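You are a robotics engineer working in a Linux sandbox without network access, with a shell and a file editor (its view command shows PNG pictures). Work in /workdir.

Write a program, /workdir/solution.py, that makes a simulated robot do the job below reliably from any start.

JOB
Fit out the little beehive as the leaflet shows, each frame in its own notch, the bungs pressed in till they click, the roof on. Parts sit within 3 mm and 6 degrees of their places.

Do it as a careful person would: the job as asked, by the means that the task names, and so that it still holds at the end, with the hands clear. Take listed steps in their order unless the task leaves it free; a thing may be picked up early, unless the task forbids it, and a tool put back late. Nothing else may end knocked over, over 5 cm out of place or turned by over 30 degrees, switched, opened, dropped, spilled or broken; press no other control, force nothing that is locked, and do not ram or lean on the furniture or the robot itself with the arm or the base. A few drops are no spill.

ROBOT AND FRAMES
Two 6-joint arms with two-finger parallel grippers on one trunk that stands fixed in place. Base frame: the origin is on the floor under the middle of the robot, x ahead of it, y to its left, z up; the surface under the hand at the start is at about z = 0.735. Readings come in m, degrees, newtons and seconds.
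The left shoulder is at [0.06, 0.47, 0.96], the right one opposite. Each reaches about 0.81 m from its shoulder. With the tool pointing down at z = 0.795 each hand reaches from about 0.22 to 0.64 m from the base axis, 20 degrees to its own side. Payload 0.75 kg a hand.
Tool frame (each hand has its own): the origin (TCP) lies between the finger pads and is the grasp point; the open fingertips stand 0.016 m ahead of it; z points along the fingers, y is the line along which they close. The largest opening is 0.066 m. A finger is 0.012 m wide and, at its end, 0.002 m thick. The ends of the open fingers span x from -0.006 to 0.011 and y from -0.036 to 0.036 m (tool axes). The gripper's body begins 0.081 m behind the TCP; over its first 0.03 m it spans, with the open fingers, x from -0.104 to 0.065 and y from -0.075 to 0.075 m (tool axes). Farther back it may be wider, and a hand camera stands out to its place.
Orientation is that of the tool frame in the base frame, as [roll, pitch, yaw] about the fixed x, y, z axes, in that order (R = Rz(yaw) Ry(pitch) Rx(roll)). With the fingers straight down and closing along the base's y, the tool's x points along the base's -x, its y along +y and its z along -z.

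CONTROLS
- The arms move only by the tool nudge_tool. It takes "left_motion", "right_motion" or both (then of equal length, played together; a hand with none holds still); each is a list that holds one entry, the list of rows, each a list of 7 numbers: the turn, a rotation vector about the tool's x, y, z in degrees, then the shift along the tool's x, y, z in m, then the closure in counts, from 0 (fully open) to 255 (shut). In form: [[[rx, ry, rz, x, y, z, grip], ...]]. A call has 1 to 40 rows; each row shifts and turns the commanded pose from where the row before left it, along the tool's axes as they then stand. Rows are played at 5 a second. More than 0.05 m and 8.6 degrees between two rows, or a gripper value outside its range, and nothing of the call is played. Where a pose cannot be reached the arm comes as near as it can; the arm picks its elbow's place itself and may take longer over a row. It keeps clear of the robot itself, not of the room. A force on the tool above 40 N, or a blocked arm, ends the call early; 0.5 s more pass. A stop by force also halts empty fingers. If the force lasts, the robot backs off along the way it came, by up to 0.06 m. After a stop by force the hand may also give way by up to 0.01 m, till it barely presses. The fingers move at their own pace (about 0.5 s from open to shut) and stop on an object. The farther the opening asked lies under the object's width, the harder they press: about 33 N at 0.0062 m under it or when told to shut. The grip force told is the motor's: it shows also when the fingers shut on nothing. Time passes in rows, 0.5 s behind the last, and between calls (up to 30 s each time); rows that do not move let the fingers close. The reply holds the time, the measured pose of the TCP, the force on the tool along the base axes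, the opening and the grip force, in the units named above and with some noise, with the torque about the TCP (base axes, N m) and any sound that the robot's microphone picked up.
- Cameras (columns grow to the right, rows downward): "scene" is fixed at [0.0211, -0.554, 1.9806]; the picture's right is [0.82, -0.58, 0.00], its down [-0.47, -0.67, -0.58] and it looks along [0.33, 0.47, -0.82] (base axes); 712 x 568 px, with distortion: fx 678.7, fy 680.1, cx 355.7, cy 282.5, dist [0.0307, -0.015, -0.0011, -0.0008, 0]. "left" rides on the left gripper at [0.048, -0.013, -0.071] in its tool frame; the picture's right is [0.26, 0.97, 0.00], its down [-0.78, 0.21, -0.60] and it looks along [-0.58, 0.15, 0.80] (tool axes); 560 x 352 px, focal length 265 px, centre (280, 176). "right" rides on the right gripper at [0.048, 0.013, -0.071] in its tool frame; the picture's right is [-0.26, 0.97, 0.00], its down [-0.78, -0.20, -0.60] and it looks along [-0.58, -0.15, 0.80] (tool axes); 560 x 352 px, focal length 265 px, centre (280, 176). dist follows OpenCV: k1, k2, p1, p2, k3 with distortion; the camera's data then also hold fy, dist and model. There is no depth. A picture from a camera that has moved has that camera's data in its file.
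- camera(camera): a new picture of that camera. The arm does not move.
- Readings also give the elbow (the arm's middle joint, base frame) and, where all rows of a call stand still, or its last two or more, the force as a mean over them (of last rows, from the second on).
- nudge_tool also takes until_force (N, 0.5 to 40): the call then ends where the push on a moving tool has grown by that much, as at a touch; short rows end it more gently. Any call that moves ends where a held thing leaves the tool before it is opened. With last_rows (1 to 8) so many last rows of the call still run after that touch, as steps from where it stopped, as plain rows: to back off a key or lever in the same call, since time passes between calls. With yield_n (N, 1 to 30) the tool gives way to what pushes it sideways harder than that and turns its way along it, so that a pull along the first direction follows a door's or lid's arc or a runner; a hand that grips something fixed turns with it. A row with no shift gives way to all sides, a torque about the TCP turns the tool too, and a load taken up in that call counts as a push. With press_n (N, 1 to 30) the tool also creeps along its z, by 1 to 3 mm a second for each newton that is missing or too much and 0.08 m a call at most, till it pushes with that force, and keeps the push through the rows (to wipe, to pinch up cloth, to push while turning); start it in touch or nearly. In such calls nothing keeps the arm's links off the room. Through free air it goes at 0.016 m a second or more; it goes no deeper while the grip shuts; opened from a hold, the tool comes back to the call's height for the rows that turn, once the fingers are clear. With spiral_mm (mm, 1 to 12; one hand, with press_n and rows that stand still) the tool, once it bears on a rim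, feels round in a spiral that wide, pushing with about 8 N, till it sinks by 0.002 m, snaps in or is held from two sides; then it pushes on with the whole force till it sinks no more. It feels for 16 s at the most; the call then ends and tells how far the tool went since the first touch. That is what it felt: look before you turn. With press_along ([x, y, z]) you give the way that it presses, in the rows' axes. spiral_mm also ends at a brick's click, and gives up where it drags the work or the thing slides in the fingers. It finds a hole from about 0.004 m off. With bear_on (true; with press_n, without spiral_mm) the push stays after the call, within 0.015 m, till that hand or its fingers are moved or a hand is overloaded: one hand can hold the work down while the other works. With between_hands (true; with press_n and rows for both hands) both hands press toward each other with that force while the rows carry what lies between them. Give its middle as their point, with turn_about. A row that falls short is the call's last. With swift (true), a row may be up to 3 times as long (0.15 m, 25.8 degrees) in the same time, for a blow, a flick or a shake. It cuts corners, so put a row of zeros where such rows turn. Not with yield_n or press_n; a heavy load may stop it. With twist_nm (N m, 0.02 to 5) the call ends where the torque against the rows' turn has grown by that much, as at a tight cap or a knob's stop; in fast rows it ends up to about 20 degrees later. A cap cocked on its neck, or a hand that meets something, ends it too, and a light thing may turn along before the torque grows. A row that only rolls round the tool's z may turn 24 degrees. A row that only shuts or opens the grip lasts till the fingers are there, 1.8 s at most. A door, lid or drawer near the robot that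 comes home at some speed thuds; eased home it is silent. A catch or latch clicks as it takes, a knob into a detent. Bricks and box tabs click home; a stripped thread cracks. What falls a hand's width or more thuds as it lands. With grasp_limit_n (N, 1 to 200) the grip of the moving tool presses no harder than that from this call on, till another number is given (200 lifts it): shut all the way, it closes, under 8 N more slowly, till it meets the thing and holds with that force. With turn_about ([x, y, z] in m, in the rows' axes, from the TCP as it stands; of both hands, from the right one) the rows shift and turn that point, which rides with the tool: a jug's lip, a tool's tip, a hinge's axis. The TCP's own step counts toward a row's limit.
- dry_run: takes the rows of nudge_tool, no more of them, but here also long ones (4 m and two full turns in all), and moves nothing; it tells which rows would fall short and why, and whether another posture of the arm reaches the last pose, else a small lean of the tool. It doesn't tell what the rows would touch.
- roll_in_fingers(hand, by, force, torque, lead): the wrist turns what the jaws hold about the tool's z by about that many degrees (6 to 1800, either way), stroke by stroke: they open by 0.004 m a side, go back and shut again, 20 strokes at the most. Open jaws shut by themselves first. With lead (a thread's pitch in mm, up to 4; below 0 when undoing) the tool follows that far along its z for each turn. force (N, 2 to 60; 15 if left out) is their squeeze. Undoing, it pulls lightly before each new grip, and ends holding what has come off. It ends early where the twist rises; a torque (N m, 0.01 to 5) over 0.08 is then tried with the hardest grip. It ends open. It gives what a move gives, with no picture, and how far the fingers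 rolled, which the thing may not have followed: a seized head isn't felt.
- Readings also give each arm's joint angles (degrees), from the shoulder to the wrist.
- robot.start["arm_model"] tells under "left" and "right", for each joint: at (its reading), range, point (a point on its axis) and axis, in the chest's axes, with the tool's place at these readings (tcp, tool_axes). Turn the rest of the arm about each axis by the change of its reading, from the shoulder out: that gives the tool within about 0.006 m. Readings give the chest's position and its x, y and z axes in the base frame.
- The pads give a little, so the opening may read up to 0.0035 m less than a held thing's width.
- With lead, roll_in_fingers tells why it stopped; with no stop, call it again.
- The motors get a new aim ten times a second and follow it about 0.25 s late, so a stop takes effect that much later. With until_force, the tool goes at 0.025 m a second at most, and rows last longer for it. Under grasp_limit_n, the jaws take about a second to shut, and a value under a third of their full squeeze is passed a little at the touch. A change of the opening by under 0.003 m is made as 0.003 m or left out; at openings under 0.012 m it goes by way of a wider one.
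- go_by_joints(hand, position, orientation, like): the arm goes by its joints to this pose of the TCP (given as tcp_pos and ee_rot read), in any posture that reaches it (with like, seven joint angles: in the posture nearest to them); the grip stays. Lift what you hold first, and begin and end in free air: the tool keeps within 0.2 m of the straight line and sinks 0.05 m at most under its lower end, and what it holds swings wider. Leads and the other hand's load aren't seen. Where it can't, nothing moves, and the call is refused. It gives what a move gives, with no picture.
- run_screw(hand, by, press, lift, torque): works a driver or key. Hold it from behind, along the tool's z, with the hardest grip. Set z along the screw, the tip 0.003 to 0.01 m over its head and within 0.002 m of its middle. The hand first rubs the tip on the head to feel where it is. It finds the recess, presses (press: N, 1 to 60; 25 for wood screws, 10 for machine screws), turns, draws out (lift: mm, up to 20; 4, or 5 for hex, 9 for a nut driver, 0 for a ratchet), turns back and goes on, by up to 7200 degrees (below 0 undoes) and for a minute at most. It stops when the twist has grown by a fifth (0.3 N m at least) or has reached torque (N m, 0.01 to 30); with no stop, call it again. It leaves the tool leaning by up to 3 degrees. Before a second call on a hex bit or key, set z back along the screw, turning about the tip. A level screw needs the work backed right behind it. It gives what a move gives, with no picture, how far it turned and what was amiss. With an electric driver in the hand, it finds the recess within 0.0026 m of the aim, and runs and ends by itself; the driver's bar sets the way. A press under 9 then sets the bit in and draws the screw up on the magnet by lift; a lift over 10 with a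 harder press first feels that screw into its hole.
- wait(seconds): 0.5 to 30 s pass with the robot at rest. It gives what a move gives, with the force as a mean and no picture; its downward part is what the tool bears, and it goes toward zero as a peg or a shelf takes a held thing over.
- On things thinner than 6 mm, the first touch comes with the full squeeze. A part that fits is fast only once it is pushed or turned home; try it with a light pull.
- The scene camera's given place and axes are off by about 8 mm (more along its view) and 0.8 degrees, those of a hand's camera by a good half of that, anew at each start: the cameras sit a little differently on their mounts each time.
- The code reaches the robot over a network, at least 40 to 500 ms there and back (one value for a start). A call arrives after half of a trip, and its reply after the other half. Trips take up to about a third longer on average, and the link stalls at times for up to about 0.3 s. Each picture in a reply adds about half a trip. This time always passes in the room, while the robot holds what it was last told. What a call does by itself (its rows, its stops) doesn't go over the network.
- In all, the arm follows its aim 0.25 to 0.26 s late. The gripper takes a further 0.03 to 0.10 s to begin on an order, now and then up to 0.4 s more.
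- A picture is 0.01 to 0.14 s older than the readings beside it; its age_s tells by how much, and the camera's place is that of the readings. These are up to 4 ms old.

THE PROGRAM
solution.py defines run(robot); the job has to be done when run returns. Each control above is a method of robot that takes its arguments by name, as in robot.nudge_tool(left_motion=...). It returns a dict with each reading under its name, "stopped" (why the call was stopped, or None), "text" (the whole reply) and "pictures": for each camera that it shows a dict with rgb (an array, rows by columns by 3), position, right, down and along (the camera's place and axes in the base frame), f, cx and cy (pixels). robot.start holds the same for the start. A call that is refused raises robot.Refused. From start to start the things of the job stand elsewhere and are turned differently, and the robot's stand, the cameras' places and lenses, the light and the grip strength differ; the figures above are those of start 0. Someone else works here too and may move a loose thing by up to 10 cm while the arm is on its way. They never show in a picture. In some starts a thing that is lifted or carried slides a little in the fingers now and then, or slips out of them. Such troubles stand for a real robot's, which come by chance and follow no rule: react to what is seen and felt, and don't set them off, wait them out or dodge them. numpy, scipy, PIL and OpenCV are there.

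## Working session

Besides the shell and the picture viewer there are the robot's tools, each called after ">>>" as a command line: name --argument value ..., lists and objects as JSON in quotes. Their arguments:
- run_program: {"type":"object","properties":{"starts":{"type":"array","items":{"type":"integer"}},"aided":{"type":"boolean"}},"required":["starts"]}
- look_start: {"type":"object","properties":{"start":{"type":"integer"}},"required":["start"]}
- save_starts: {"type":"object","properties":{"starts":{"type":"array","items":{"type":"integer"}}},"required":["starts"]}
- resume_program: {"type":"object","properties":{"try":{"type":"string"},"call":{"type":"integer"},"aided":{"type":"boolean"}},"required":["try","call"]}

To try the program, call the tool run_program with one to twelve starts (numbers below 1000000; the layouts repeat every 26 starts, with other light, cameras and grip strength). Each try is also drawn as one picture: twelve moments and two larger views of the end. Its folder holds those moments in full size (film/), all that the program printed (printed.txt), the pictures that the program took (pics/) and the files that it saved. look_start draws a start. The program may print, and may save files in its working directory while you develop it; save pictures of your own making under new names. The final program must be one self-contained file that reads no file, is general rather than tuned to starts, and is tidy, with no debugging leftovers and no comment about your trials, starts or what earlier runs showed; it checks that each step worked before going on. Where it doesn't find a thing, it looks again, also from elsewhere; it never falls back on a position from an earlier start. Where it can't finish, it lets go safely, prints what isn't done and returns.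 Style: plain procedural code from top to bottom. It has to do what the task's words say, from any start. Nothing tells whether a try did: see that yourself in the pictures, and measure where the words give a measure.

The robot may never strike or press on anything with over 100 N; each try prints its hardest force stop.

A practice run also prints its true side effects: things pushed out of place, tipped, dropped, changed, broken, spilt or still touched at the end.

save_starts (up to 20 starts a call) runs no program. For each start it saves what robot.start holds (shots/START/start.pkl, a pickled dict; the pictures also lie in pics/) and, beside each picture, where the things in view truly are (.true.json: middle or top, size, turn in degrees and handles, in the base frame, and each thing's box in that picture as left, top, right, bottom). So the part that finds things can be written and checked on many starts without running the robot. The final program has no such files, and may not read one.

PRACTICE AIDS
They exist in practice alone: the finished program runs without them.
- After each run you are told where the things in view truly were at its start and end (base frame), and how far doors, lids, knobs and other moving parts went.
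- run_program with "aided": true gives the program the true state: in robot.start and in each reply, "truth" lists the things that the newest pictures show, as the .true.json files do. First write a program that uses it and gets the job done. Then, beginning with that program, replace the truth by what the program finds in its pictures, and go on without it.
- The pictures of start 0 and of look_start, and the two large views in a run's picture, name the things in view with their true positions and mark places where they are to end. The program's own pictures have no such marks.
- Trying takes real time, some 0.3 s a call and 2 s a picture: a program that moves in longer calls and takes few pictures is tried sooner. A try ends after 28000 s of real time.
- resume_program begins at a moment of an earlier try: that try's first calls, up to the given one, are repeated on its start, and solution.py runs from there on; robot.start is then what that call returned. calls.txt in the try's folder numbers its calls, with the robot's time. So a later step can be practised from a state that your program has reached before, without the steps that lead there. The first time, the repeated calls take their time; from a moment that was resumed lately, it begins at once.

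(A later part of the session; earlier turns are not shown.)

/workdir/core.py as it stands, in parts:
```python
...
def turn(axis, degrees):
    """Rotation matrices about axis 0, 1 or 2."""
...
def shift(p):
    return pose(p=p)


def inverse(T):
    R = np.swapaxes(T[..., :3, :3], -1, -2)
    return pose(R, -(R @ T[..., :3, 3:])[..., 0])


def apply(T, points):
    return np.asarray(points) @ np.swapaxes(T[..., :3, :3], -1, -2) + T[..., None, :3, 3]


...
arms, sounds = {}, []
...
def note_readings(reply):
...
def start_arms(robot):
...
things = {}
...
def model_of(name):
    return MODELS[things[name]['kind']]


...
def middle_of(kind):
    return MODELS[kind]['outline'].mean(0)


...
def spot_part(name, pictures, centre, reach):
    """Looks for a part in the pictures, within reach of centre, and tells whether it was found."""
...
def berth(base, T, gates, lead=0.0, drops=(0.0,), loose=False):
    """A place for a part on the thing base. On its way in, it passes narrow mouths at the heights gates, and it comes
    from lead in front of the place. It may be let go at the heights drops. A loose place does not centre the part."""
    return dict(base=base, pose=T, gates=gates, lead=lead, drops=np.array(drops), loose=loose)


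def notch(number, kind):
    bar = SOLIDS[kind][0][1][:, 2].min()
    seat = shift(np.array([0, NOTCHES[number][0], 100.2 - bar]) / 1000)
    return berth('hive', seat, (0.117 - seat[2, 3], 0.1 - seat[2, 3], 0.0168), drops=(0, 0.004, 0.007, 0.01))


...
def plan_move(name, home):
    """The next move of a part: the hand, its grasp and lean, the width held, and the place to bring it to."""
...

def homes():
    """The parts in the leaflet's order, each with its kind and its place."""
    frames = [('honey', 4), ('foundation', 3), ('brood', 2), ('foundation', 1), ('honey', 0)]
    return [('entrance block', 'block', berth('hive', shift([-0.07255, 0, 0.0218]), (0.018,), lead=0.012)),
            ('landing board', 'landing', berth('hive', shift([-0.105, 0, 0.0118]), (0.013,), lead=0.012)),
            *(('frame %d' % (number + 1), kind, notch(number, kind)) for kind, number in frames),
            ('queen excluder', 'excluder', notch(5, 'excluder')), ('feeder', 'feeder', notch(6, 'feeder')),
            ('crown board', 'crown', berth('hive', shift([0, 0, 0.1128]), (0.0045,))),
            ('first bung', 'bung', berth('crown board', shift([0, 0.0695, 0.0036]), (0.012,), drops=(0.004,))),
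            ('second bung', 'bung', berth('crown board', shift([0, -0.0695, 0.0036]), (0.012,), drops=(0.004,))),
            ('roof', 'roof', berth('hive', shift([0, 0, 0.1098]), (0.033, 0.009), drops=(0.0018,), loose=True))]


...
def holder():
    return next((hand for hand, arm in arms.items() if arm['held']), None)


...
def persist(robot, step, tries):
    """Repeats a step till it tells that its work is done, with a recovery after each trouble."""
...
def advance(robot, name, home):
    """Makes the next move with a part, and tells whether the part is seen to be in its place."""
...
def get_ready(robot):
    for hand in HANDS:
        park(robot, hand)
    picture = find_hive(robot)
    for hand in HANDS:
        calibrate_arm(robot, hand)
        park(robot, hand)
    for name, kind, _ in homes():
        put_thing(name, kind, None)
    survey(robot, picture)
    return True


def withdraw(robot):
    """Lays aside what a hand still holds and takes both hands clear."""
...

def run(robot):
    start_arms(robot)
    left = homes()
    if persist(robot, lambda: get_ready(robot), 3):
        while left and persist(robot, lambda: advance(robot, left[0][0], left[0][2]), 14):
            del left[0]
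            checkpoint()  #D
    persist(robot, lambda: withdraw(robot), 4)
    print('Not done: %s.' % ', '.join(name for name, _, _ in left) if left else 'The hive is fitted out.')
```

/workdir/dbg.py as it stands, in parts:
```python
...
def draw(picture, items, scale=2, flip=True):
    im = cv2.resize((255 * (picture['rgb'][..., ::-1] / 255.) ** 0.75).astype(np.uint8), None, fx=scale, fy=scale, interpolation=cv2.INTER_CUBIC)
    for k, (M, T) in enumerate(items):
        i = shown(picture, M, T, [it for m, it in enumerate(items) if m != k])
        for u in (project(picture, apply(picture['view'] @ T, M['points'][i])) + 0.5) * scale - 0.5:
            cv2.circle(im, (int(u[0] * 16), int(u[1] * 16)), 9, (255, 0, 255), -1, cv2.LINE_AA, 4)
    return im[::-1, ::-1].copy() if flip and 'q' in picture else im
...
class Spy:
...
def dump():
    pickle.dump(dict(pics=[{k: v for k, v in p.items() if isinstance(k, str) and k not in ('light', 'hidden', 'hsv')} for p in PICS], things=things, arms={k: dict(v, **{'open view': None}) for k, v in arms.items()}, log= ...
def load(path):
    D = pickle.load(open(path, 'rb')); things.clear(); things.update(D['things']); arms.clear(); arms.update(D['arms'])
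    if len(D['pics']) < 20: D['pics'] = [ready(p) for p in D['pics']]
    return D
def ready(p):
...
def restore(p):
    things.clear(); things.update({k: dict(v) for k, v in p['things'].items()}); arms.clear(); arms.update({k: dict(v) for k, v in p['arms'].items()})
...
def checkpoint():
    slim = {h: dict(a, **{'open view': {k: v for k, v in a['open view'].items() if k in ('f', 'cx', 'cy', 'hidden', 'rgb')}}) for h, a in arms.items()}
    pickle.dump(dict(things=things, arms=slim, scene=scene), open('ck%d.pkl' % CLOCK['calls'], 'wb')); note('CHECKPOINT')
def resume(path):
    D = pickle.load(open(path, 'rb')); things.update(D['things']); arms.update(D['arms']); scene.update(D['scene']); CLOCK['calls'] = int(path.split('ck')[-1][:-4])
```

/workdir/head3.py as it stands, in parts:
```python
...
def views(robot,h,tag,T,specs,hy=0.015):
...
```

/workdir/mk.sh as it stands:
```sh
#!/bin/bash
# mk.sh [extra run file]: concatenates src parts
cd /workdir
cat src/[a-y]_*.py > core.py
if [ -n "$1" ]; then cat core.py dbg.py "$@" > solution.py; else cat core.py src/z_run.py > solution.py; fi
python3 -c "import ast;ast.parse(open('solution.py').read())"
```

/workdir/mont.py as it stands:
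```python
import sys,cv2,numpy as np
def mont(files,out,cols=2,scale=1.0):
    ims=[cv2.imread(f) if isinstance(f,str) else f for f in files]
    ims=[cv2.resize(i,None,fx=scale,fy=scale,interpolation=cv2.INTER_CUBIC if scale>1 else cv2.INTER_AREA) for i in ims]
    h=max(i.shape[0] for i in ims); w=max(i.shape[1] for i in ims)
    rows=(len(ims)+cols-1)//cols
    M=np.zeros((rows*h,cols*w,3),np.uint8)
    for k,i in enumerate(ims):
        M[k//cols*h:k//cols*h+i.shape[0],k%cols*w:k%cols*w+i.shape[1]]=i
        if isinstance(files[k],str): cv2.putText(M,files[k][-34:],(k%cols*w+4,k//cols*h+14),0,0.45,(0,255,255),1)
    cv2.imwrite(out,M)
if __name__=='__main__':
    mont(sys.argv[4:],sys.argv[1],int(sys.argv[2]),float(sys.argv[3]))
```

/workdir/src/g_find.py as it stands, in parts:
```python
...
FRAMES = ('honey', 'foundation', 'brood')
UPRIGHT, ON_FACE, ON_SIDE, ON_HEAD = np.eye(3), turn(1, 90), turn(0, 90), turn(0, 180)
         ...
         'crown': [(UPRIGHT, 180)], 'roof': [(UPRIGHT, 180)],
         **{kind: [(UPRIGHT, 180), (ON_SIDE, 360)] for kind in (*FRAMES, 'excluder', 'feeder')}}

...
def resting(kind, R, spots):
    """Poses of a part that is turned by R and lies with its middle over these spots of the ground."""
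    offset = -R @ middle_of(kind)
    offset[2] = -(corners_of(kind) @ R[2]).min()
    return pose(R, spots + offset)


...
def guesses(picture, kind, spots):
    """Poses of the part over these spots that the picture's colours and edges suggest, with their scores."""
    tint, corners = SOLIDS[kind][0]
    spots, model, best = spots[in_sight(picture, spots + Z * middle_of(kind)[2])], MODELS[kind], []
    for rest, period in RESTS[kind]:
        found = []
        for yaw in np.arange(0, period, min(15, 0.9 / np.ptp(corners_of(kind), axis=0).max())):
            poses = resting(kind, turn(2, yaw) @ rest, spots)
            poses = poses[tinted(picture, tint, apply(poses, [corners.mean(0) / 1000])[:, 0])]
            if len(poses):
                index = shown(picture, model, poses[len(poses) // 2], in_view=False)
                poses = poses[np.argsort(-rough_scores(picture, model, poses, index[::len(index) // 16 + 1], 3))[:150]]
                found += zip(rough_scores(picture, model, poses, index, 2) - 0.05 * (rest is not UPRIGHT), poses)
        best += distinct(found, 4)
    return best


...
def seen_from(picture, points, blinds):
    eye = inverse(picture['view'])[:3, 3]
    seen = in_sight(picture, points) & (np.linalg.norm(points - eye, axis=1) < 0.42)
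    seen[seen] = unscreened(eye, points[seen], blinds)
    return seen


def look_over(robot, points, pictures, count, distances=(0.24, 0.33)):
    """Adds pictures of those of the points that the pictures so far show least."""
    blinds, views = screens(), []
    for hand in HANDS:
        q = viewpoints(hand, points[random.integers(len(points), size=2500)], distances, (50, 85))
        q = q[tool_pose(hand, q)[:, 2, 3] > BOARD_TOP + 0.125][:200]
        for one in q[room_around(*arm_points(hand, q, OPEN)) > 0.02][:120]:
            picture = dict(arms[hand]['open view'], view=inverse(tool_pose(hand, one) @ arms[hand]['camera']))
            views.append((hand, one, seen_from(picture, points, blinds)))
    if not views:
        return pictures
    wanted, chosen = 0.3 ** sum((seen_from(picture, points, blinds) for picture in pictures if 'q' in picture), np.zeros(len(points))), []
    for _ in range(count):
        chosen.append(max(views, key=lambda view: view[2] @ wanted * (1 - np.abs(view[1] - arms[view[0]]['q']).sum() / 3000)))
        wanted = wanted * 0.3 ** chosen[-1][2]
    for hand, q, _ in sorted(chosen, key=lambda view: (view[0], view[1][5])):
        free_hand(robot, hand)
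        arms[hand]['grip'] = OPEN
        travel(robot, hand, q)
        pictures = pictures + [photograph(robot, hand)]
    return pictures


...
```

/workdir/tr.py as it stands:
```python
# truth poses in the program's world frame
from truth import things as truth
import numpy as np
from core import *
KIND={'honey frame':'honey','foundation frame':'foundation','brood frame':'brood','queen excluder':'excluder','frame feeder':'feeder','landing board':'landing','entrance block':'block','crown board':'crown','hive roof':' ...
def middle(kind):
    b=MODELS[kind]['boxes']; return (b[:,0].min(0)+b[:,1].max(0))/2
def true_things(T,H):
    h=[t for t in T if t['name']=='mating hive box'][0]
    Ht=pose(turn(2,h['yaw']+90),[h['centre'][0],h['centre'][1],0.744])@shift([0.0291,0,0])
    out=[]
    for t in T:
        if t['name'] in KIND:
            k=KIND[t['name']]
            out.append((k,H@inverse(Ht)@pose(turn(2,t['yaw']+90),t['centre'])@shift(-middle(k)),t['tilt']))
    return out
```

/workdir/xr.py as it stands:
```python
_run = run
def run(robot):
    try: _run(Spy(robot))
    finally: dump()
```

```bash
cd /workdir; for s in 26 27 29 35; do echo == $s; grep -E "DROPPED|RESULT|TROUBLE|spot (frame|queen|feeder)|PLAN|HAND OVER|seated|STOP|closed|SLID|lift short|way grade" runs/038_start$s/notes.txt | awk '!s[substr($0,index($0,"]")+1,60)]++' | cut -c1-330; done
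```

```text
== 26
[56 210s] spot feeder 9 score 0.83 n 884 strain 0.5 at [ 439.  -127.8  744.    -0.2   -0.1  179.5]
[59 251s] PLAN frame 3 left 4.954 (1, 0) [ 617.7  516.7  832.5 -179.4   10.   179.7] True
[68 262s] closed 0.017 0.018
[75 270s] DROPPED frame 3 [ 0.17 10.21  3.72] 0.2627 [624.3 525.5 767.2  -1.6  -1.1  -0.9] [('honey ', [0.628, 0.451, 0.786], -90.0, 12), ('brood ', [0.628, 0.488, 0.782], -90.0, 41)]
[79 280s] spot frame 3 2 score 0.60 n 261 strain 0.5 at [623.  423.7 742.7  -4.7  -1.6  -0.2]
[79 280s] TROUBLE neither hand can get at the frame 3
[86 300s] spot frame 1 2 score 0.80 n 177 strain 4.5 at [626.9 451.1 745.3   1.6  -4.2  -1.2]
[105 381s] RESULT frame 3 False
[108 398s] PLAN queen excluder left 4.008 (1, 0) [428.4 -62.9 832.2 179.3 -40.    0. ] True
[117 424s] closed 0.009 0.01
[124 432s] DROPPED queen excluder [-0.05 -8.35  5.95] 4.378 [433.6 -55.  793.6   2.   -0.4   2.4] [('honey ', [0.628, 0.451, 0.786], -90.0, 12), ('brood ', [0.628, 0.488, 0.783], -90.0, 41), ('queen ', [0.451, -0.078, 0.759], 90.0, 104)]
[130 459s] spot queen excluder 2 score 0.67 n 454 strain 2.3 at [440.  -26.8 765.4  97.3  -0.2  -0.9]
[130 459s] PLAN queen excluder right 11.71 (1, 0) [ 371.5 -107.8  763.  -169.8  -44.7   -8.1] False
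[130 459s] way grade 2 37
[140 492s] closed 0.0109 0.0105
[142 496s] held queen excluder 1 score 0.62 n 281 [-3.2  0.6  2.1 -0.9 -6.3  0.3] width 10.9 SLID
[142 496s] HAND OVER 200 60 3.989 [  92.35   46.66   67.49  -89.81   85.54 -154.33] [  9.5   0.   89.  180.  -35.  180. ] 0.01
[142 496s] way grade 2 24
[209 605s] seated queen excluder drop 0 attempt 0
[215 625s] RESULT queen excluder True
[217 630s] PLAN feeder right 6.304 (1, 0) [ 422.  -133.4  830.7 -178.1  -54.8   -2. ] True
[225 640s] closed 0.013 0.014
[226 642s] STOP stopped in row 5 (right hand): the held thing left the tool; the commanded pose is now the measured one []
[226 642s] TROUBLE the right arm was stopped while lifting
== 27
[57 226s] spot feeder 9 score 0.85 n 1357 strain 0.2 at [ 470.1 -176.   744.1   -0.7    0.3  179.4]
[60 272s] PLAN frame 2 left 2.849 (1, 0) [644.9 311.5 829.9 179.5 -25.   -0.4] True
[68 288s] closed 0.0168 0.018
[75 298s] DROPPED frame 2 [ -0.14 -11.04   1.64] 6.317 [654.3 307.9 768.2   6.   -0.9   1.4] [('founda', [0.632, 0.297, 0.785], -90.0, 11)]
[79 303s] spot frame 2 2 score 0.77 n 423 strain 4.5 at [652.8 311.7 745.5  10.7  -0.2  -0.6]
[79 303s] PLAN frame 2 left 2.931 (1, 0) [ 644.4  295.9  829.6 -168.2  -24.7   -5.5] True
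[135 377s] seated frame 2 drop 0 attempt 0
[140 395s] RESULT frame 2 True
[142 401s] PLAN queen excluder right 5.242 (1, 0) [ 458.6 -110.8  830.5  179.1  -49.8   -0.1] True
[153 434s] closed 0.009 0.01
[155 436s] held queen excluder 1 score 0.92 n 104 [-2.7 -0.2  2.9 -0.3  2.   0.1] width 9.0 SLID
[160 443s] DROPPED queen excluder [0.08 5.97 9.72] 1.341 [ 470.8 -106.8  770.8    0.    -0.9   -0.1] [('queen ', [0.453, -0.149, 0.786], -93.0, 45)]
[164 453s] spot queen excluder 2 score 0.61 n 258 strain 0.8 at [ 473.6 -160.8  747.5    2.2   -3.3   -0.6]
[164 453s] PLAN queen excluder right 6.906 (0.6, 5) [ 494.8 -164.7  844.3 -177.8   -3.3   -0.6] False
[172 475s] closed 0 0.01
[173 476s] TROUBLE the fingers did not close on the queen excluder
[182 500s] spot queen excluder 2 score 0.56 n 374 strain 1.6 at [ 469.3 -184.8  743.    81.3   -1.3  179.7]
[182 500s] PLAN queen excluder right 11.49 (1, 0) [ 402.5 -104.8  768.7 -166.9  -47.9  -10.3] False
[182 500s] way grade 2 24
[185 521s] TROUBLE the queen excluder is no longer there
[194 543s] spot queen excluder 2 score 0.59 n 285 strain 0.3 at [ 473.  -103.2  747.6   88.2   -2.8   -0.6]
[194 543s] PLAN queen excluder right 12.56 (1, 0) [ 404.4 -183.9  756.9  177.3  -47.8    1.3] False
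[194 543s] way grade 1 84
[202 574s] spot queen excluder 2 NOT FOUND
[212 625s] spot queen excluder 4 NOT FOUND
[227 694s] spot queen excluder 8 NOT FOUND
[246 771s] spot queen excluder 16 NOT FOUND
[246 771s] TROUBLE the queen excluder was not found
[251 794s] spot queen excluder 2 score 0.62 n 358 strain 1.3 at [ 471.6 -104.7  755.3   92.7    1.2   -0.3]
[251 794s] PLAN queen excluder right 11.99 (1, 0) [ 403.5 -186.4  760.2 -176.   -48.7   -3.4] False
[309 1044s] spot queen excluder 2 score 0.60 n 401 strain 2.6 at [ 479.2 -195.1  749.4   89.7   -0.7  179.8]
[309 1044s] PLAN queen excluder right 15.93 (0.6, 5) [ 416.  -113.2  762.8  179.5   49.3  179.4] False
[311 1057s] RESULT queen excluder False
[319 1082s] spot feeder 2 score 0.90 n 534 strain 0.4 at [ 467.6 -191.3  745.3    0.3    0.5   -0.4]
[323 1094s] spot queen excluder 2 score 0.59 n 373 strain 1.4 at [ 476.7 -167.9  745.5    4.6   -0.1   -0.1]
[323 1094s] PLAN feeder right 12.36 (1, 0) [ 470.1 -191.8  838.5 -179.7   -4.5   -0.5] False
[332 1119s] closed 0.0131 0.014
[339 1131s] DROPPED feeder [ 0.16 12.23 12.67] 2.474 [ 468.3 -175.   866.7    3.5   -1.4   -0.5] [('queen ', [0.451, -0.161, 0.755], 89.0, 98), ('frame ', [0.362, -0.251, 0.761], -21.0, 90)]
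[343 1142s] spot feeder 2 score 0.82 n 295 strain 2.9 at [ 391.7 -201.7  763.    91.3  -10.4  -21.4]
[343 1142s] PLAN feeder right 10.93 (1, 0) [ 421.9 -298.2  782.   178.5  -29.6  159.6] False
[351 1167s] closed 0.011 0.0107
[353 1169s] HAND OVER 200 60 12.4 [ 49.59  40.93  87.52 106.81  62.4  138.25] [-41.7   0.   85.8 180.  -55.   -0. ] 0.014
[414 1280s] seated feeder drop 0.01 attempt 0
[424 1310s] spot queen excluder 2 score 0.65 n 591 strain 1.9 at [ 466.5 -109.3  755.9   96.    -0.3   -1.2]
[424 1310s] RESULT feeder True
== 29
[55 212s] spot feeder 9 score 0.89 n 745 strain 9.8 at [ 443.4 -297.9  744.4   -0.7   -0.1   -0.5]
[58 256s] PLAN frame 3 left 7.987 (1, 0) [ 616.1  347.3  827.1 -179.5  -55.1   -0.9] True
[68 279s] closed 0.0168 0.018
[75 289s] DROPPED frame 3 [ -0.02 -11.67   7.81] -6.76 [627.5 328.9 769.2  -3.3  -1.1  -5.4] [('brood ', [0.63, 0.375, 0.764], 90.0, 109)]
[79 300s] spot frame 3 2 score 0.79 n 641 strain 7.8 at [622.  324.7 776.  109.7   1.4 175.3]
[79 300s] PLAN frame 3 left 10.87 (1, 0) [ 578.4  405.5  763.9 -160.3   -3.3  173.7] False
[87 328s] closed 0.0112 0.011
[89 330s] HAND OVER 200 60 6.438 [ 50.53  38.35  82.51 118.97  51.59 137.61] [-11.2   0.   81.3 180.  -50.   -0. ] 0.018
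[89 330s] way grade 1 84
[149 445s] seated frame 3 drop 0.004 attempt 0
[155 465s] RESULT frame 3 True
[157 471s] PLAN queen excluder right 3.077 (1, 0) [ 435.  -232.4  833.8  179.3  -30.    -0.2] True
[166 487s] closed 0.0088 0.01
[173 497s] DROPPED queen excluder [ 0.02  7.53 11.85] -0.3868 [ 445.7 -222.7  776.2   -0.1    0.4   -0.2] [('queen ', [0.442, -0.18, 0.756], 90.0, 94)]
[177 505s] spot queen excluder 2 score 0.71 n 588 strain 0.7 at [ 400.8 -221.9  757.5   93.4    3.1  135.1]
[177 505s] PLAN queen excluder right 11.97 (1, 0) [ 413.7 -118.5  761.4  176.3  -23.   -43.7] False
[186 529s] closed 0.0108 0.0105
[188 534s] HAND OVER 200 60 32.49 [ 42.57  24.25 104.13  91.12  84.34 139.77] [ -9.5   0.   89.  180.  -35.   -0. ] 0.01
[251 657s] seated queen excluder drop 0 attempt 0
[259 686s] PLAN queen excluder left 3.964 (1, 0) [534.6  49.5 856.5 179.7 -30.3   0.1] False
[327 816s] PLAN queen excluder right 15.65 (0.6, 10) [ 515.6   48.5  861.1 -179.    49.9 -179. ] True
[339 845s] closed 0.0096 0.01
[341 850s] held queen excluder 1 score 0.76 n 151 [ 1.9 -0.4  0.   1.2  0.4  0. ] width 8.8 SLID
[395 934s] RESULT queen excluder True
[399 951s] PLAN feeder right 4.236 (1, 0) [ 436.2 -296.6  834.9  179.4  -20.1   -0.2] True
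[408 973s] closed 0.0128 0.014
[415 984s] DROPPED feeder [ 0.08 10.59 11.67] 17.82 [ 443.8 -260.2  794.5   18.     0.2    2.5] []
[419 992s] spot feeder 2 score 0.89 n 544 strain 0.1 at [ 439.4 -258.5  743.9    1.1   -0.1    1.4]
[419 992s] PLAN feeder right 4.226 (1, 0) [ 432.3 -260.3  834.5 -178.9  -20.1    1. ] True
[476 1075s] seated feeder drop 0 attempt 0
[483 1107s] RESULT feeder True
== 35
[55 219s] spot feeder 9 score 0.88 n 1076 strain 0.2 at [ 437.3 -248.4  743.8   -0.3    0.2  179.1]
[58 263s] PLAN frame 4 left 5.877 (1, 0) [ 611.1  185.4  829.3 -179.9  -45.3   -1. ] True
[66 280s] closed 0.0168 0.018
[68 282s] held frame 4 1 score 0.72 n 87 [ 1.8 -0.8 -0.   0.2 -0.  -0.4] width 16.8 SLID
[73 290s] DROPPED frame 4 [-0.08 -4.79  0.47] 2.122 [619.7 182.2 766.4   1.3   0.4   0.2] [('founda', [0.627, 0.2, 0.791], -90.0, 14)]
[77 296s] spot frame 4 2 score 0.73 n 369 strain 4.9 at [618.6 186.3 751.5  10.6  -7.4 177.6]
[77 296s] PLAN frame 4 left 5.226 (1, 0) [619.  201.5 833.1 166.8 -36.7   7. ] True
[86 310s] held frame 4 1 score 0.71 n 100 [ 0.3 -0.   0.5  0.9  2.3 -0.8] width 16.8 SLID
[133 369s] seated frame 4 drop 0 attempt 0
[139 390s] RESULT frame 4 True
[141 394s] PLAN queen excluder right 3.027 (1, 0) [ 428.6 -184.   833.2  179.2  -35.2   -0.4] True
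[150 417s] closed 0.0089 0.01
[157 426s] DROPPED queen excluder [-0.18 -9.52  7.92] -1.166 [ 434.4 -195.9  771.9   -1.3    0.7   -1.6] [('queen ', [0.439, -0.167, 0.758], 90.0, 102)]
[161 438s] spot queen excluder 2 score 0.73 n 536 strain 4.1 at [ 434.8 -213.5  762.   102.     1.8  179.7]
[161 438s] PLAN queen excluder right 13.62 (0.6, 5) [ 375.7 -130.3  761.3  168.    -1.8   -0.3] False
[169 458s] closed 0.0112 0.0105
[171 460s] HAND OVER 200 60 33.05 [ 42.27  31.67 100.03  94.15  86.98 140.57] [-16.2   0.   88.1 180.  -40.   -0. ] 0.01
[171 460s] way grade 0 84
[171 460s] TROUBLE the right arm finds no free way
[178 478s] HAND OVER 200 60 33.15 [ 54.53  36.02  96.35 113.41  67.75 135.5 ] [-11.2   0.   86.3 180.  -50.   -0. ] 0.01
[194 520s] held queen excluder 1 score 0.75 n 136 [-1.   0.2  0.4  0.9  0.4  0.4] width 8.9 SLID
[240 592s] seated queen excluder drop 0.004 attempt 0
[247 612s] PLAN queen excluder left 20.29 (1, 0) [515.8  63.7 862.  178.8  54.7 177. ] False
[261 639s] held queen excluder 1 score 0.70 n 147 [ 2.1 -0.1  0.5 -0.5  0.1 -0.1] width 8.9 SLID
[309 695s] seated queen excluder drop 0 attempt 0
[317 721s] PLAN queen excluder right 2.927 (1, 0) [530.8 -40.9 856.8 179.6 -34.9  -0.6] True
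[326 737s] STOP stopped in row 16 (right hand): the held thing left the tool; the commanded pose is now the measured one []
[326 737s] TROUBLE the right arm was stopped while lifting
[331 745s] spot queen excluder 2 score 0.80 n 367 strain 0.0 at [540.6 -37.6 767.7  -0.2   0.1  -0.1]
[333 751s] PLAN queen excluder right 3.045 (1, 0) [530.9 -37.2 856.9 179.7 -34.9   0.1] True
[394 836s] RESULT queen excluder True
[396 840s] PLAN feeder right 4.4 (1, 0) [ 429.  -248.5  834.  -179.8  -25.2   -0.9] True
[405 855s] closed 0.0129 0.014
[412 864s] DROPPED feeder [-0.11 -5.83  7.96] 1.198 [ 436.3 -251.7  783.9   -1.5    0.3  179.7] []
[416 872s] spot feeder 2 score 0.88 n 557 strain 0.5 at [ 431.1 -248.6  743.4    0.    -0.    -7.2]
[416 872s] PLAN feeder right 4.312 (1, 0) [ 423.2 -247.6  833.6 -180.   -25.    -7.2] True
[474 946s] seated feeder drop 0 attempt 0
[479 963s] RESULT feeder True
```

```bash
cd /workdir && cat > t59.py <<'E'
# re-run spot_part on the pictures before a call; compare with truth.  t59.py run name call npics
import sys,time
exec(open('core.py').read()); exec(open('dbg.py').read())
from mont import mont
def say(*a): print(*a)
TR={'honey':'honey frame','brood':'brood frame','foundation':'foundation frame','excluder':'queen excluder','feeder':'frame feeder','bung':'feed hole bung','block':'entrance block','landing':'landing board'}
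ims=[]
for spec in sys.argv[1:]:
    run_,name,call,n=spec.split(':')
    D=load('runs/%s/log.pkl'%run_); P=[p for p in D['pics'] if p['call']<=int(call)][-int(n):]; del D
    restore(P[-1]); P=[ready(p) for p in P]; things[name]['pose']=None; t=time.time()
    ok=spot_part(name,P,things[name]['last'],0.14)
    tr=P[-1]['truth']+P[0]['truth']; h=[t for p in P for t in p['truth'] if t['name']=='mating hive box']
    kind=things[name]['kind']
    if ok and h:
        off=things['hive']['pose'][:3,3]-[h[0]['centre'][0]+0.029,h[0]['centre'][1],0.744]
        mid=apply(things[name]['pose'],[middle_of(kind)])[0]-off
        c=min((t for t in tr if t['name']==TR[kind]),key=lambda t:np.linalg.norm(mid-t['centre']))
        print('  ',spec,'err',(mid-c['centre'])*1000,'tilt true',c['tilt'],'fit %.0f'%np.degrees(np.arccos(things[name]['pose'][2,2])),'%.0fs'%(time.time()-t))
    elif ok: print('  ',spec,'no hive truth; tilt fit %.0f'%np.degrees(np.arccos(things[name]['pose'][2,2])),[(t['tilt']) for t in tr if t['name']==TR[kind]])
    ims+=[draw(p,[(model_of(name),things[name]['pose'])] if ok else [],scale=1.2) for p in P[:2]]
mont(ims,'v/m.png',2)
E
python3 t59.py "038_start26:frame 3:79:2" "038_start27:queen excluder:164:2" "038_start27:queen excluder:182:2" "038_start27:queen excluder:194:2"
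```

```text
[0 0s] spot frame 3 2 score 0.60 n 261 strain 0.5 at [623.  423.7 742.7  -4.7  -1.6  -0.2]
   038_start26:frame 3:79:2 err [  3.88 -67.67   4.76] tilt true 41 fit 5 2s
[0 0s] spot queen excluder 2 score 0.61 n 258 strain 0.8 at [ 473.6 -160.8  747.5    2.2   -3.3   -0.6]
   038_start27:queen excluder:164:2 err [  0.85 -21.03   4.91] tilt true 45 fit 4 2s
[0 0s] spot queen excluder 2 score 0.68 n 268 strain 7.5 at [ 478.8 -173.9  777.4   -1.    -4.1    0.2]
   038_start27:queen excluder:182:2 err [  5.5  -31.72  34.81] tilt true 45 fit 4 2s
[0 0s] spot queen excluder 2 score 0.59 n 285 strain 0.3 at [ 473.  -103.2  747.6   88.2   -2.8   -0.6]
   038_start27:queen excluder:194:2 err [  2.26  -5.29 -35.18] tilt true 45 fit 88 2s
```

View /workdir/v/m.png

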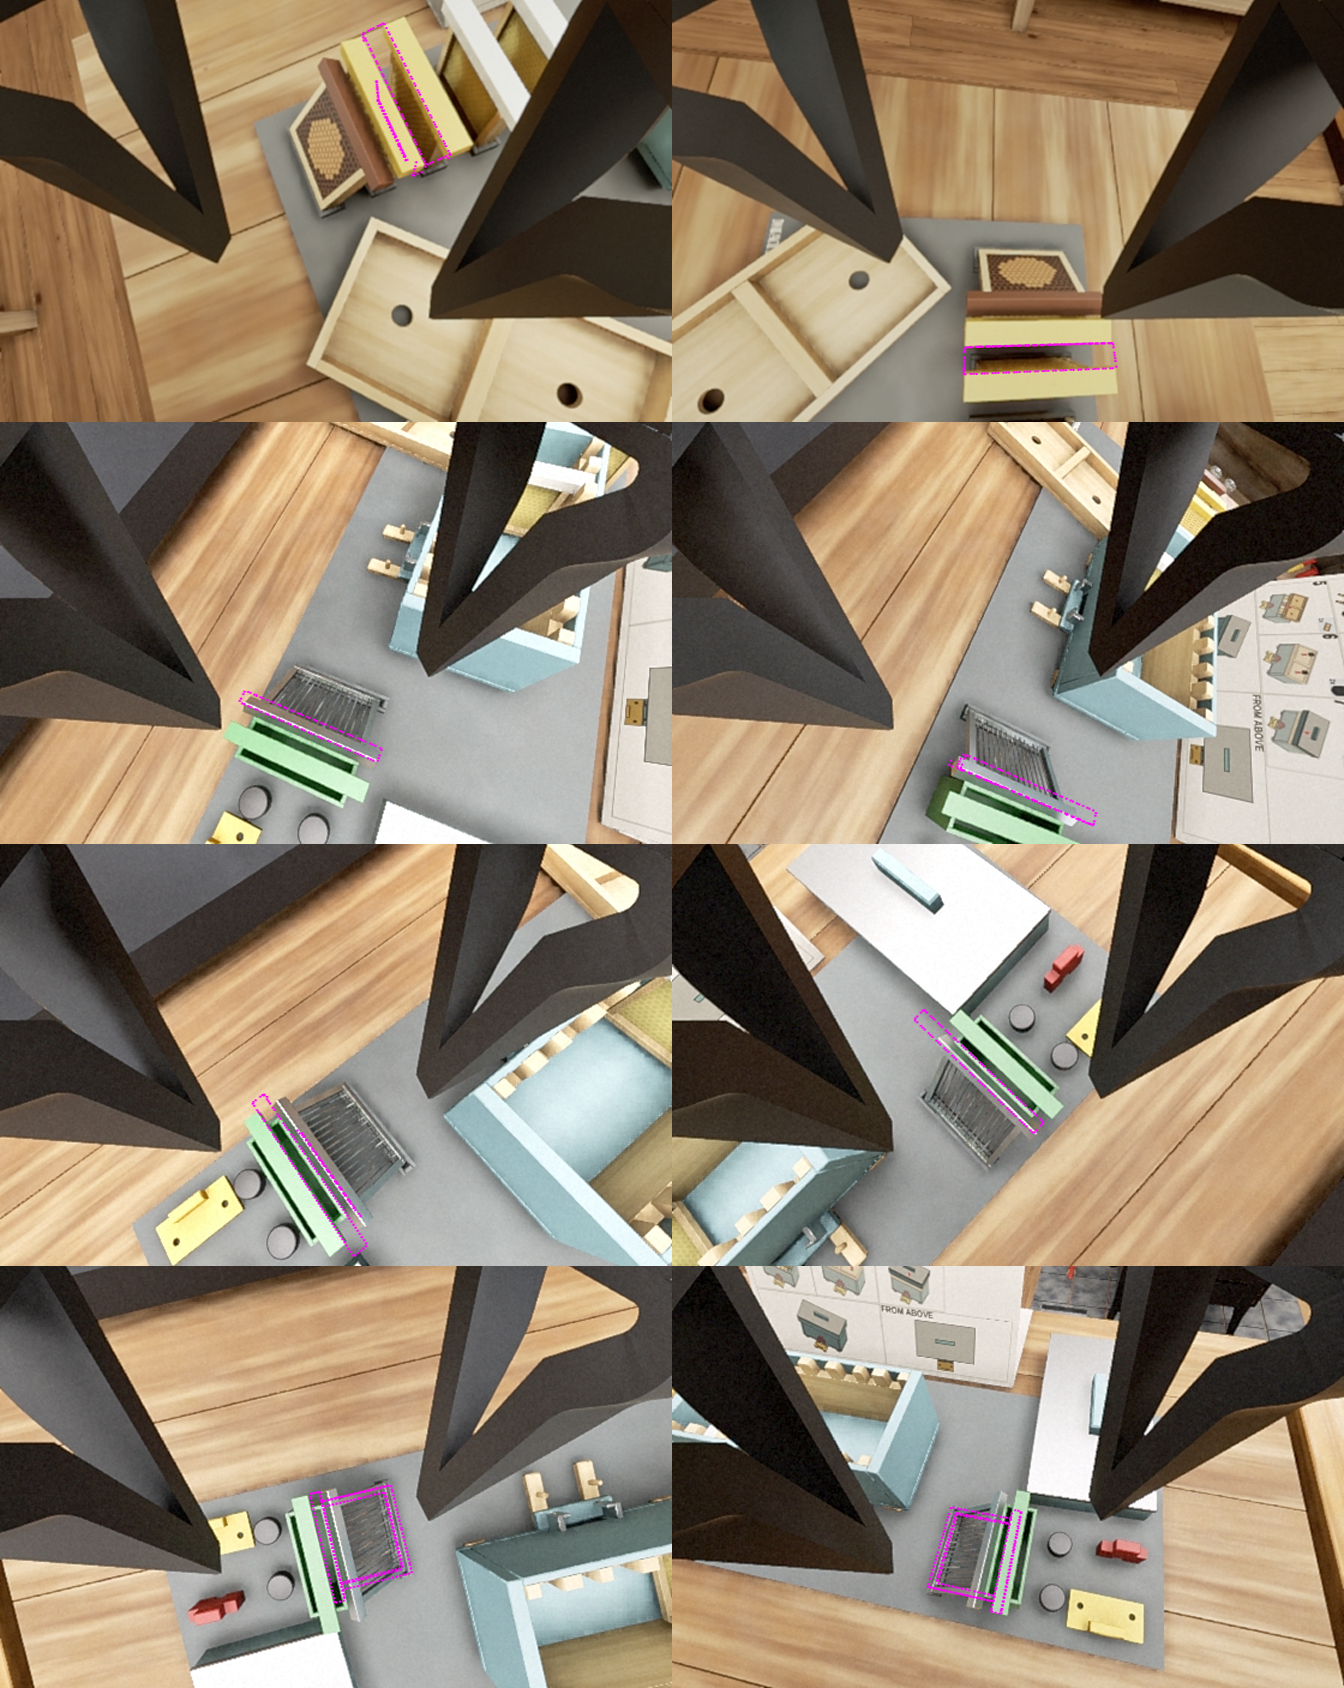

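```bash
cd /workdir && python3 - <<'E'
def sub(f,a,b,n=1):
    s=open(f).read(); assert s.count(a)>=1,(f,a); assert n!=1 or s.count(a)==1,(f,a,s.count(a)); open(f,'w').write(s.replace(a,b))
f='src/g_find.py'
sub(f,"""         **{kind: [(UPRIGHT, 180), (ON_SIDE, 360)] for kind in (*FRAMES, 'excluder', 'feeder')}}""",
"""         **{kind: [(UPRIGHT, 180)] + [(turn(0, tilt), 360) for tilt in (90, 20, 43, 66, 108)] for kind in (*FRAMES, 'excluder', 'feeder')}}""")
sub(f,"""            poses = resting(kind, turn(2, yaw) @ rest, spots)
""","""            poses = resting(kind, turn(2, yaw) @ rest, spots + Z * 0.006 * (0.01 < abs(rest[2, 2]) < 0.99))
""")
sub(f,"""            views.append((hand, one, seen_from(picture, points, blinds)))
""","""            views.append((hand, one, seen_from(picture, points, blinds), inverse(picture['view'])[:3, 3]))
""")
sub(f,"""    wanted, chosen = 0.3 ** sum((seen_from(picture, points, blinds) for picture in pictures if 'q' in picture), np.zeros(len(points))), []
    for _ in range(count):
        chosen.append(max(views, key=lambda view: view[2] @ wanted * (1 - np.abs(view[1] - arms[view[0]]['q']).sum() / 3000)))
        wanted = wanted * 0.3 ** chosen[-1][2]
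    for hand, q, _ in sorted(chosen, key=lambda view: (view[0], view[1][5])):
""","""    wanted, chosen = 0.3 ** sum((seen_from(picture, points, blinds) for picture in pictures if 'q' in picture), np.zeros(len(points))), []
    seen, eyes = (np.array([view[k] for view in views]) for k in (2, 3))
    worth = np.array([1 - np.abs(q - arms[hand]['q']).sum() / 3000 for hand, q, _, _ in views])
    for _ in range(count):
        best = np.argmax(seen @ wanted * worth)
        chosen.append(views[best][:2])
        wanted, worth = wanted * 0.3 ** seen[best], worth * np.clip(np.linalg.norm(eyes - eyes[best], axis=1) / 0.15, 0.4, 1)
    for hand, q in sorted(chosen, key=lambda view: (view[0], view[1][5])):
""")
sub(f,"""Adds pictures of those of the points that the pictures so far show least.""","""Adds pictures, from different sides, of those of the points that the pictures so far show least.""")
E
./mk.sh xr.py; python3 t59.py "038_start26:frame 3:79:2" "038_start27:queen excluder:164:2" "038_start27:queen excluder:182:2" "038_start27:queen excluder:194:2" "038_start26:queen excluder:130:2" "038_start27:frame 2:79:2" "038_start29:frame 3:79:2" "038_start35:frame 4:77:2" "038_start35:queen excluder:161:2" "038_start27:feeder:343:2" "038_start27:queen excluder:251:2" "038_start27:queen excluder:309:2" "038_start26:frame 1:86:2" "038_start35:queen excluder:331:2"
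```

```text
[0 0s] spot frame 3 2 score 0.82 n 461 strain 0.6 at [623.3 519.4 751.7  39.9  -0.   -0.8]
   038_start26:frame 3:79:2 err [ 4.92 -1.67  1.12] tilt true 41 fit 40 4s
[0 0s] spot queen excluder 2 score 0.77 n 402 strain 0.4 at [ 467.6 -112.3  755.8   43.5    1.8   -0.6]
   038_start27:queen excluder:164:2 err [-1.94 -0.85  1.4 ] tilt true 45 fit 43 5s
[0 0s] spot queen excluder 2 score 0.73 n 436 strain 1.0 at [ 467.4 -106.7  757.3   48.5    2.3   -0.3]
   038_start27:queen excluder:182:2 err [-1.83  2.11  0.11] tilt true 45 fit 49 5s
[0 0s] spot queen excluder 2 score 0.75 n 431 strain 2.5 at [ 464.9 -109.9  762.6   45.1    4.2   -0.8]
   038_start27:queen excluder:194:2 err [-3.54  0.66  7.24] tilt true 45 fit 45 5s
[0 0s] spot queen excluder 2 score 0.68 n 459 strain 2.5 at [439.9 -26.9 770.  100.   -1.1  -1.1]
   038_start26:queen excluder:130:2 err [-1.79  1.52  3.39] tilt true 104 fit 100 5s
[0 0s] spot frame 2 2 score 0.77 n 401 strain 9.3 at [652.5 311.9 746.3  10.6   0.1  -0.7]
   038_start27:frame 2:79:2 err [ 3.22 -0.2   1.61] tilt true 11 fit 11 4s
[0 0s] spot frame 3 2 score 0.79 n 643 strain 8.1 at [622.  324.8 776.  109.7   1.5 175.3]
   038_start29:frame 3:79:2 err [ 4.56  1.14 -0.77] tilt true 109 fit 110 4s
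[0 0s] spot frame 4 2 score 0.73 n 367 strain 9.8 at [618.4 186.3 751.  -10.7   7.4  -2.5]
   038_start35:frame 4:77:2 err [ 2.05 -0.08  0.17] tilt true 14 fit 13 4s
[0 0s] spot queen excluder 2 score 0.73 n 536 strain 4.1 at [ 434.8 -213.5  762.   102.     1.8  179.7]
   038_start35:queen excluder:161:2 err [ 1.41  1.26 -0.59] tilt true 102 fit 102 4s
[0 0s] spot feeder 2 score 0.75 n 283 strain 4.4 at [ 390.9 -202.3  757.4   88.3   -9.5  -21.2]
   038_start27:feeder:343:2 err [-3.74  2.1   0.33] tilt true 90 fit 88 4s
[0 0s] spot queen excluder 2 score 0.79 n 440 strain 1.4 at [ 467.1 -109.6  756.1   46.     2.4   -0.4]
   038_start27:queen excluder:251:2 err [-2.07  0.51  0.29] tilt true 45 fit 46 4s
[0 0s] spot queen excluder 2 score 0.76 n 452 strain 0.7 at [ 467.7 -107.4  756.4   46.8    2.5   -0.4]
   038_start27:queen excluder:309:2 err [-1.43  2.28  0.15] tilt true 45 fit 47 5s
[0 0s] spot frame 1 2 score 0.56 n 523 strain 1.9 at [623.1 518.4 760.6  51.6  -0.3  -0.2]
   038_start26:frame 1:86:2 err [ 4.83 28.52  0.01] tilt true 12 fit 52 5s
[0 0s] spot queen excluder 2 score 0.80 n 367 strain 0.0 at [540.6 -37.6 767.7  -0.2   0.1  -0.1]
   038_start35:queen excluder:331:2 err [-0.27 -0.19  0.25] tilt true 0 fit 0 5s
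```

```bash
cd /workdir && python3 - <<'E'
def sub(f,a,b,n=1):
    s=open(f).read(); assert s.count(a)>=1,(f,a); assert n!=1 or s.count(a)==1,(f,a,s.count(a)); open(f,'w').write(s.replace(a,b))
s=open('src/h_plan.py').read()
a=s.index('def homes()')
s=s[:a]+'''def leaflet():
    """The leaflet's steps in their order, each with its parts, and each part with its kind and its place."""
    frames = [('honey', 4), ('foundation', 3), ('brood', 2), ('foundation', 1), ('honey', 0)]
    return [[('entrance block', 'block', berth('hive', shift([-0.07255, 0, 0.0218]), (0.018,), lead=0.012)),
             ('landing board', 'landing', berth('hive', shift([-0.105, 0, 0.0118]), (0.013,), lead=0.012))],
            [('frame %d' % (number + 1), kind, notch(number, kind)) for kind, number in frames],
            [('queen excluder', 'excluder', notch(5, 'excluder')), ('feeder', 'feeder', notch(6, 'feeder'))],
            [('crown board', 'crown', berth('hive', shift([0, 0, 0.1128]), (0.0045,)))],
            [(name, 'bung', berth('crown board', shift([0, y, 0.0036]), (0.012,), drops=(0.004,)))
             for name, y in (('first bung', 0.0695), ('second bung', -0.0695))],
            [('roof', 'roof', berth('hive', shift([0, 0, 0.1098]), (0.033, 0.009), drops=(0.0018,), loose=True))]]

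'''
open('src/h_plan.py','w').write(s)
f='src/j_job.py'
sub(f,"for name, kind, _ in homes():\n        put_thing","for name, kind, _ in sum(leaflet(), []):\n        put_thing")
s=open(f).read()
a=s.index('def run(robot)')
s=s[:a]+'''def do_step(robot, parts, left):
    """Fits the parts of one step; one that gives too much trouble waits till the others are out of its way."""
    for name, _, home in 3 * parts:
        if name in left and not holder():
            if persist(robot, lambda: advance(robot, name, home), 10):
                left.remove(name)
                checkpoint()  #D
            else:
                persist(robot, lambda: withdraw(robot), 3)
    return not any(name in left for name, _, _ in parts)


def run(robot):
    start_arms(robot)
    left = [name for name, _, _ in sum(leaflet(), [])]
    if persist(robot, lambda: get_ready(robot), 3):
        checkpoint()  #D
        for parts in leaflet():
            if not do_step(robot, parts, left):
                break
    persist(robot, lambda: withdraw(robot), 3)
    print('Not done: %s.' % ', '.join(left) if left else 'The hive is fitted out.')
'''
open(f,'w').write(s)
sub('dbg.py',"_run = run\n","def homes(): return sum(leaflet(), [])\n_run = run\n")
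E
./mk.sh xr.py; cat > t60.py <<'E'
import sys,time
exec(open('core.py').read()); exec(open('dbg.py').read())
def say(*a): print(*a)
for spec in sys.argv[1:]:
    run_,name,call,n=spec.split(':')
    D=load('runs/%s/log.pkl'%run_); P=[p for p in D['pics'] if p['call']<=int(call)][-int(n):]; del D
    restore(P[-1]); P=[ready(p) for p in P]; things[name]['pose']=None; t=time.time()
    spot_part(name,P,things[name]['last'],0.14)
    try: plan_move(name,[h for n,k,h in homes() if n==name][0])
    except Trouble as e: print(e)
    print('%.0f s'%(time.time()-t))
E
python3 t60.py "038_start26:frame 3:79:2" "038_start27:queen excluder:164:2"; time python3 t51.py feeder "037*" 2>&1 | tail -15 | cut -c1-200
```

```text
[0 0s] spot frame 3 2 score 0.82 n 461 strain 0.6 at [623.3 519.4 751.7  39.9  -0.   -0.8]Traceback (most recent call last):
  File "<stdin>", line 47, in <module>
  File "<stdin>", line 2, in sub
AssertionError: ('dbg.py', '_run = run\n')
Traceback (most recent call last):
  File "/workdir/t60.py", line 9, in <module>
    try: plan_move(name,[h for n,k,h in homes() if n==name][0])
                                        ^^^^^
NameError: name 'homes' is not defined. Did you mean: 'hover'?

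real	0m0.937s
user	0m1.123s
sys	0m0.157s
```

```bash
cd /workdir && echo "def homes(): return sum(leaflet(), [])" >> dbg.py && ./mk.sh xr.py; python3 t60.py "038_start26:frame 3:79:2" "038_start27:queen excluder:164:2"; cat t51.py; ls v/det | head -30 | tr '\n' ' '
```

```text
[0 0s] spot frame 3 2 score 0.82 n 461 strain 0.6 at [623.3 519.4 751.7  39.9  -0.   -0.8]
neither hand can get at the frame 3
10 s
[0 0s] spot queen excluder 2 score 0.77 n 402 strain 0.4 at [ 467.6 -112.3  755.8   43.5    1.8   -0.6]
neither hand can get at the queen excluder
9 s
# detector benchmark: t51.py names(comma) runs-glob 'old=>new'...
import sys,glob
src=open('core.py').read()
for a in sys.argv[3:]:
    x,y=a.split('=>'); assert x in src,x; src=src.replace(x,y)
exec(src); exec(open('dbg.py').read())
def note(*a): pass
from tr import true_things, truth
_refine=refine; FITS=[]
def refine(*a,**k):
    f=_refine(*a,**k); FITS.append(f); return f
want=sys.argv[1].split(',')
def prepare(path):
    D=load(path); s=int(path.split('start')[1][:-4]); H=things['hive']['pose']
    for n in list(things):
        if n not in ('hive','board','table','clutter','leaflet','stand'): del things[n]
    for n,k,_ in homes(): put_thing(n,k,None)
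    pics=D['pics']
    for h in HANDS: arms[h]['held']=None
    spot_held_frames(pics)
    return pics,true_things(truth(s),H),H
if __name__=='__main__':
  for path in sorted(sum((glob.glob('v/det/'+g+'.pkl') for g in sys.argv[2].split(',')),[])):
    pics,tt,H=prepare(path); out=[]
    for name in missing():
        k=things[name]['kind']
        def err(T): return min(np.linalg.norm(apply(T,[middle_of(k)])[0]-apply(U,[middle_of(k)])[0]) for kk,U,_ in tt if kk==k)*1000
        if k not in want and want!=['all']:
            if k in('roof','feeder','crown'): things[name].update(pose=[U for kk,U,_ in tt if kk==k][0])
            continue
        t=time.time(); FITS.clear(); blinds=screens(name)
        ok=spot_part(name,pics,H[:3,3]-0.1*X,1)
        F=sorted(FITS,key=merit,reverse=True)
        good=[f for f in F if err(f['pose'])<8]; bad=[f for f in F if err(f['pose'])>=8]
        sh=lambda f:'%.2f n%d t%.2f up%.1f'%(f['score'],f['count'],tint_share(pics,k,f['pose'],blinds),f['pose'][2,2])
        T=things[name]['pose']; tl=[tl for kk,U,tl in tt if kk==k]
        print(path[6:-4],k,'%.0fs'%(time.time()-t),'err %.1f tilt %.0f/%s'%(err(T),np.degrees(np.arccos(T[2,2])),tl) if ok else 'NOT FOUND','| good',[sh(f) for f in good[:1]],'bad',[sh(f) for f in bad[:1]],flush=True)
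019_start0.pkl 019_start1.pkl 019_start10.pkl 019_start13.pkl 019_start14.pkl 019_start17.pkl 019_start20.pkl 019_start21.pkl 019_start23.pkl 019_start3.pkl 019_start5.pkl 019_start8.pkl 032_start2.pkl 032_start3.pkl 032_start4.pkl 032_start7.pkl 032_start9.pkl 033_start0.pkl 033_start1.pkl 033_start2.pkl 033_start3.pkl 033_start9.pkl 
```

```bash
cd /workdir && python3 t51.py feeder "019_start5,019_start10,033_start9,019_start13" 2>&1 | tail -15 | cut -c1-200; ls runs/038_start26/*.pkl runs/038_start27/*.pkl | tr '\n' ' '; cat > x13.py <<'E'
def run(robot):
    robot = Spy(robot); resume(CK); note_readings(robot.wait(seconds=.5))
    left = list(NAMES)
    try:
        do_step(robot, [p for n in NAMES for p in homes() if p[0] == n], left); print('left', left); persist(robot, lambda: withdraw(robot), 3)
    finally: dump()
E
echo "CK = '/workdir/runs/038_start27/ck159.pkl'; NAMES = ['queen excluder', 'feeder']" > x13a.py; ./mk.sh x13.py x13a.py
```

```text
019_start10 feeder 9s err 1.2 tilt 2/[0] | good ['0.80 n556 t1.00 up1.0'] bad ['0.42 n553 t1.00 up1.0']
019_start13 feeder 9s err 1.0 tilt 0/[0] | good ['0.86 n585 t1.00 up1.0'] bad ['0.67 n584 t0.94 up1.0']
019_start5 feeder 9s NOT FOUND | good [] bad ['0.45 n375 t0.75 up1.0']
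033_start9 feeder 13s err 1.5 tilt 0/[0] | good ['0.83 n1038 t1.00 up1.0'] bad ['0.65 n1074 t1.00 up1.0']
runs/038_start26/ck123.pkl runs/038_start26/ck56.pkl runs/038_start26/ck74.pkl runs/038_start26/log.pkl runs/038_start27/ck159.pkl runs/038_start27/ck338.pkl runs/038_start27/ck57.pkl runs/038_start27/ck74.pkl runs/038_start27/log.pkl 
```

```bash
cd /workdir && python3 t51.py feeder "019_start5" "(90, 20, 43, 66, 108)=>(90,)" 2>&1 | tail -15 | cut -c1-200; grep "spot feeder" runs/037_start5/notes.txt; python3 t51.py feeder "*" 2>&1 | cut -c1-200
```

```text
019_start5 feeder 6s err 1.4 tilt 1/[0] | good ['0.76 n502 t1.00 up1.0'] bad ['0.52 n539 t1.00 up1.0']
[52 187s] spot feeder 9 score 0.81 n 960 strain 0.5 at [ 443.8 -252.1  745.5   -0.2    0.2   -5.4]
019_start0 feeder 9s err 1.1 tilt 0/[0] | good ['0.73 n663 t1.00 up1.0'] bad ['0.47 n545 t0.98 up1.0']
019_start1 feeder 9s err 0.7 tilt 0/[0] | good ['0.77 n673 t1.00 up1.0'] bad ['0.57 n744 t1.00 up1.0']
019_start10 feeder 9s err 1.2 tilt 2/[0] | good ['0.80 n556 t1.00 up1.0'] bad ['0.47 n563 t1.00 up1.0']
019_start13 feeder 9s err 1.0 tilt 0/[0] | good ['0.86 n585 t1.00 up1.0'] bad ['0.67 n584 t0.94 up1.0']
019_start14 feeder 9s err 0.6 tilt 0/[0] | good ['0.84 n563 t1.00 up1.0'] bad ['0.55 n668 t0.62 up1.0']
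019_start17 feeder 9s err 1.4 tilt 2/[0] | good ['0.75 n607 t1.00 up1.0'] bad ['0.42 n656 t1.00 up0.2']
019_start20 feeder 9s err 1.1 tilt 0/[0] | good ['0.81 n539 t1.00 up1.0'] bad ['0.63 n597 t1.00 up1.0']
019_start21 feeder 9s err 1.8 tilt 0/[0] | good ['0.73 n752 t1.00 up1.0'] bad ['0.56 n766 t1.00 up1.0']
019_start23 feeder 9s err 0.8 tilt 0/[0] | good ['0.80 n697 t1.00 up1.0'] bad ['0.63 n721 t1.00 up1.0']
019_start3 feeder 9s err 0.3 tilt 0/[0] | good ['0.78 n589 t1.00 up1.0'] bad ['0.60 n607 t1.00 up1.0']
019_start5 feeder 9s NOT FOUND | good [] bad ['0.49 n285 t0.56 up1.0']
019_start8 feeder 13s err 0.3 tilt 0/[0] | good ['0.73 n568 t1.00 up1.0'] bad ['0.57 n623 t1.00 up1.0']
032_start2 feeder 12s err 1.7 tilt 0/[0] | good ['0.90 n936 t1.00 up1.0'] bad ['0.79 n863 t1.00 up1.0']
032_start3 feeder 11s err 0.6 tilt 1/[0] | good ['0.83 n814 t1.00 up1.0'] bad ['0.63 n790 t1.00 up1.0']
032_start4 feeder 12s err 0.5 tilt 0/[0] | good ['0.81 n923 t0.76 up1.0'] bad ['0.67 n909 t0.76 up1.0']
032_start7 feeder 13s err 0.6 tilt 1/[0] | good ['0.79 n1180 t1.00 up1.0'] bad ['0.63 n1155 t1.00 up1.0']
032_start9 feeder 12s err 1.3 tilt 0/[0] | good ['0.89 n873 t1.00 up1.0'] bad ['0.66 n868 t1.00 up1.0']
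033_start0 feeder 12s err 0.6 tilt 0/[0] | good ['0.66 n1069 t1.00 up1.0'] bad ['0.58 n1049 t1.00 up1.0']
033_start1 feeder 14s err 1.0 tilt 1/[0] | good ['0.88 n1161 t1.00 up1.0'] bad ['0.73 n1147 t1.00 up1.0']
033_start2 feeder 12s err 2.0 tilt 0/[0] | good ['0.90 n922 t1.00 up1.0'] bad ['0.71 n989 t1.00 up1.0']
033_start3 feeder 12s err 0.1 tilt 0/[0] | good ['0.84 n910 t1.00 up1.0'] bad ['0.64 n911 t1.00 up1.0']
033_start9 feeder 13s err 1.5 tilt 0/[0] | good ['0.83 n1036 t1.00 up1.0'] bad ['0.65 n1074 t1.00 up1.0']
```

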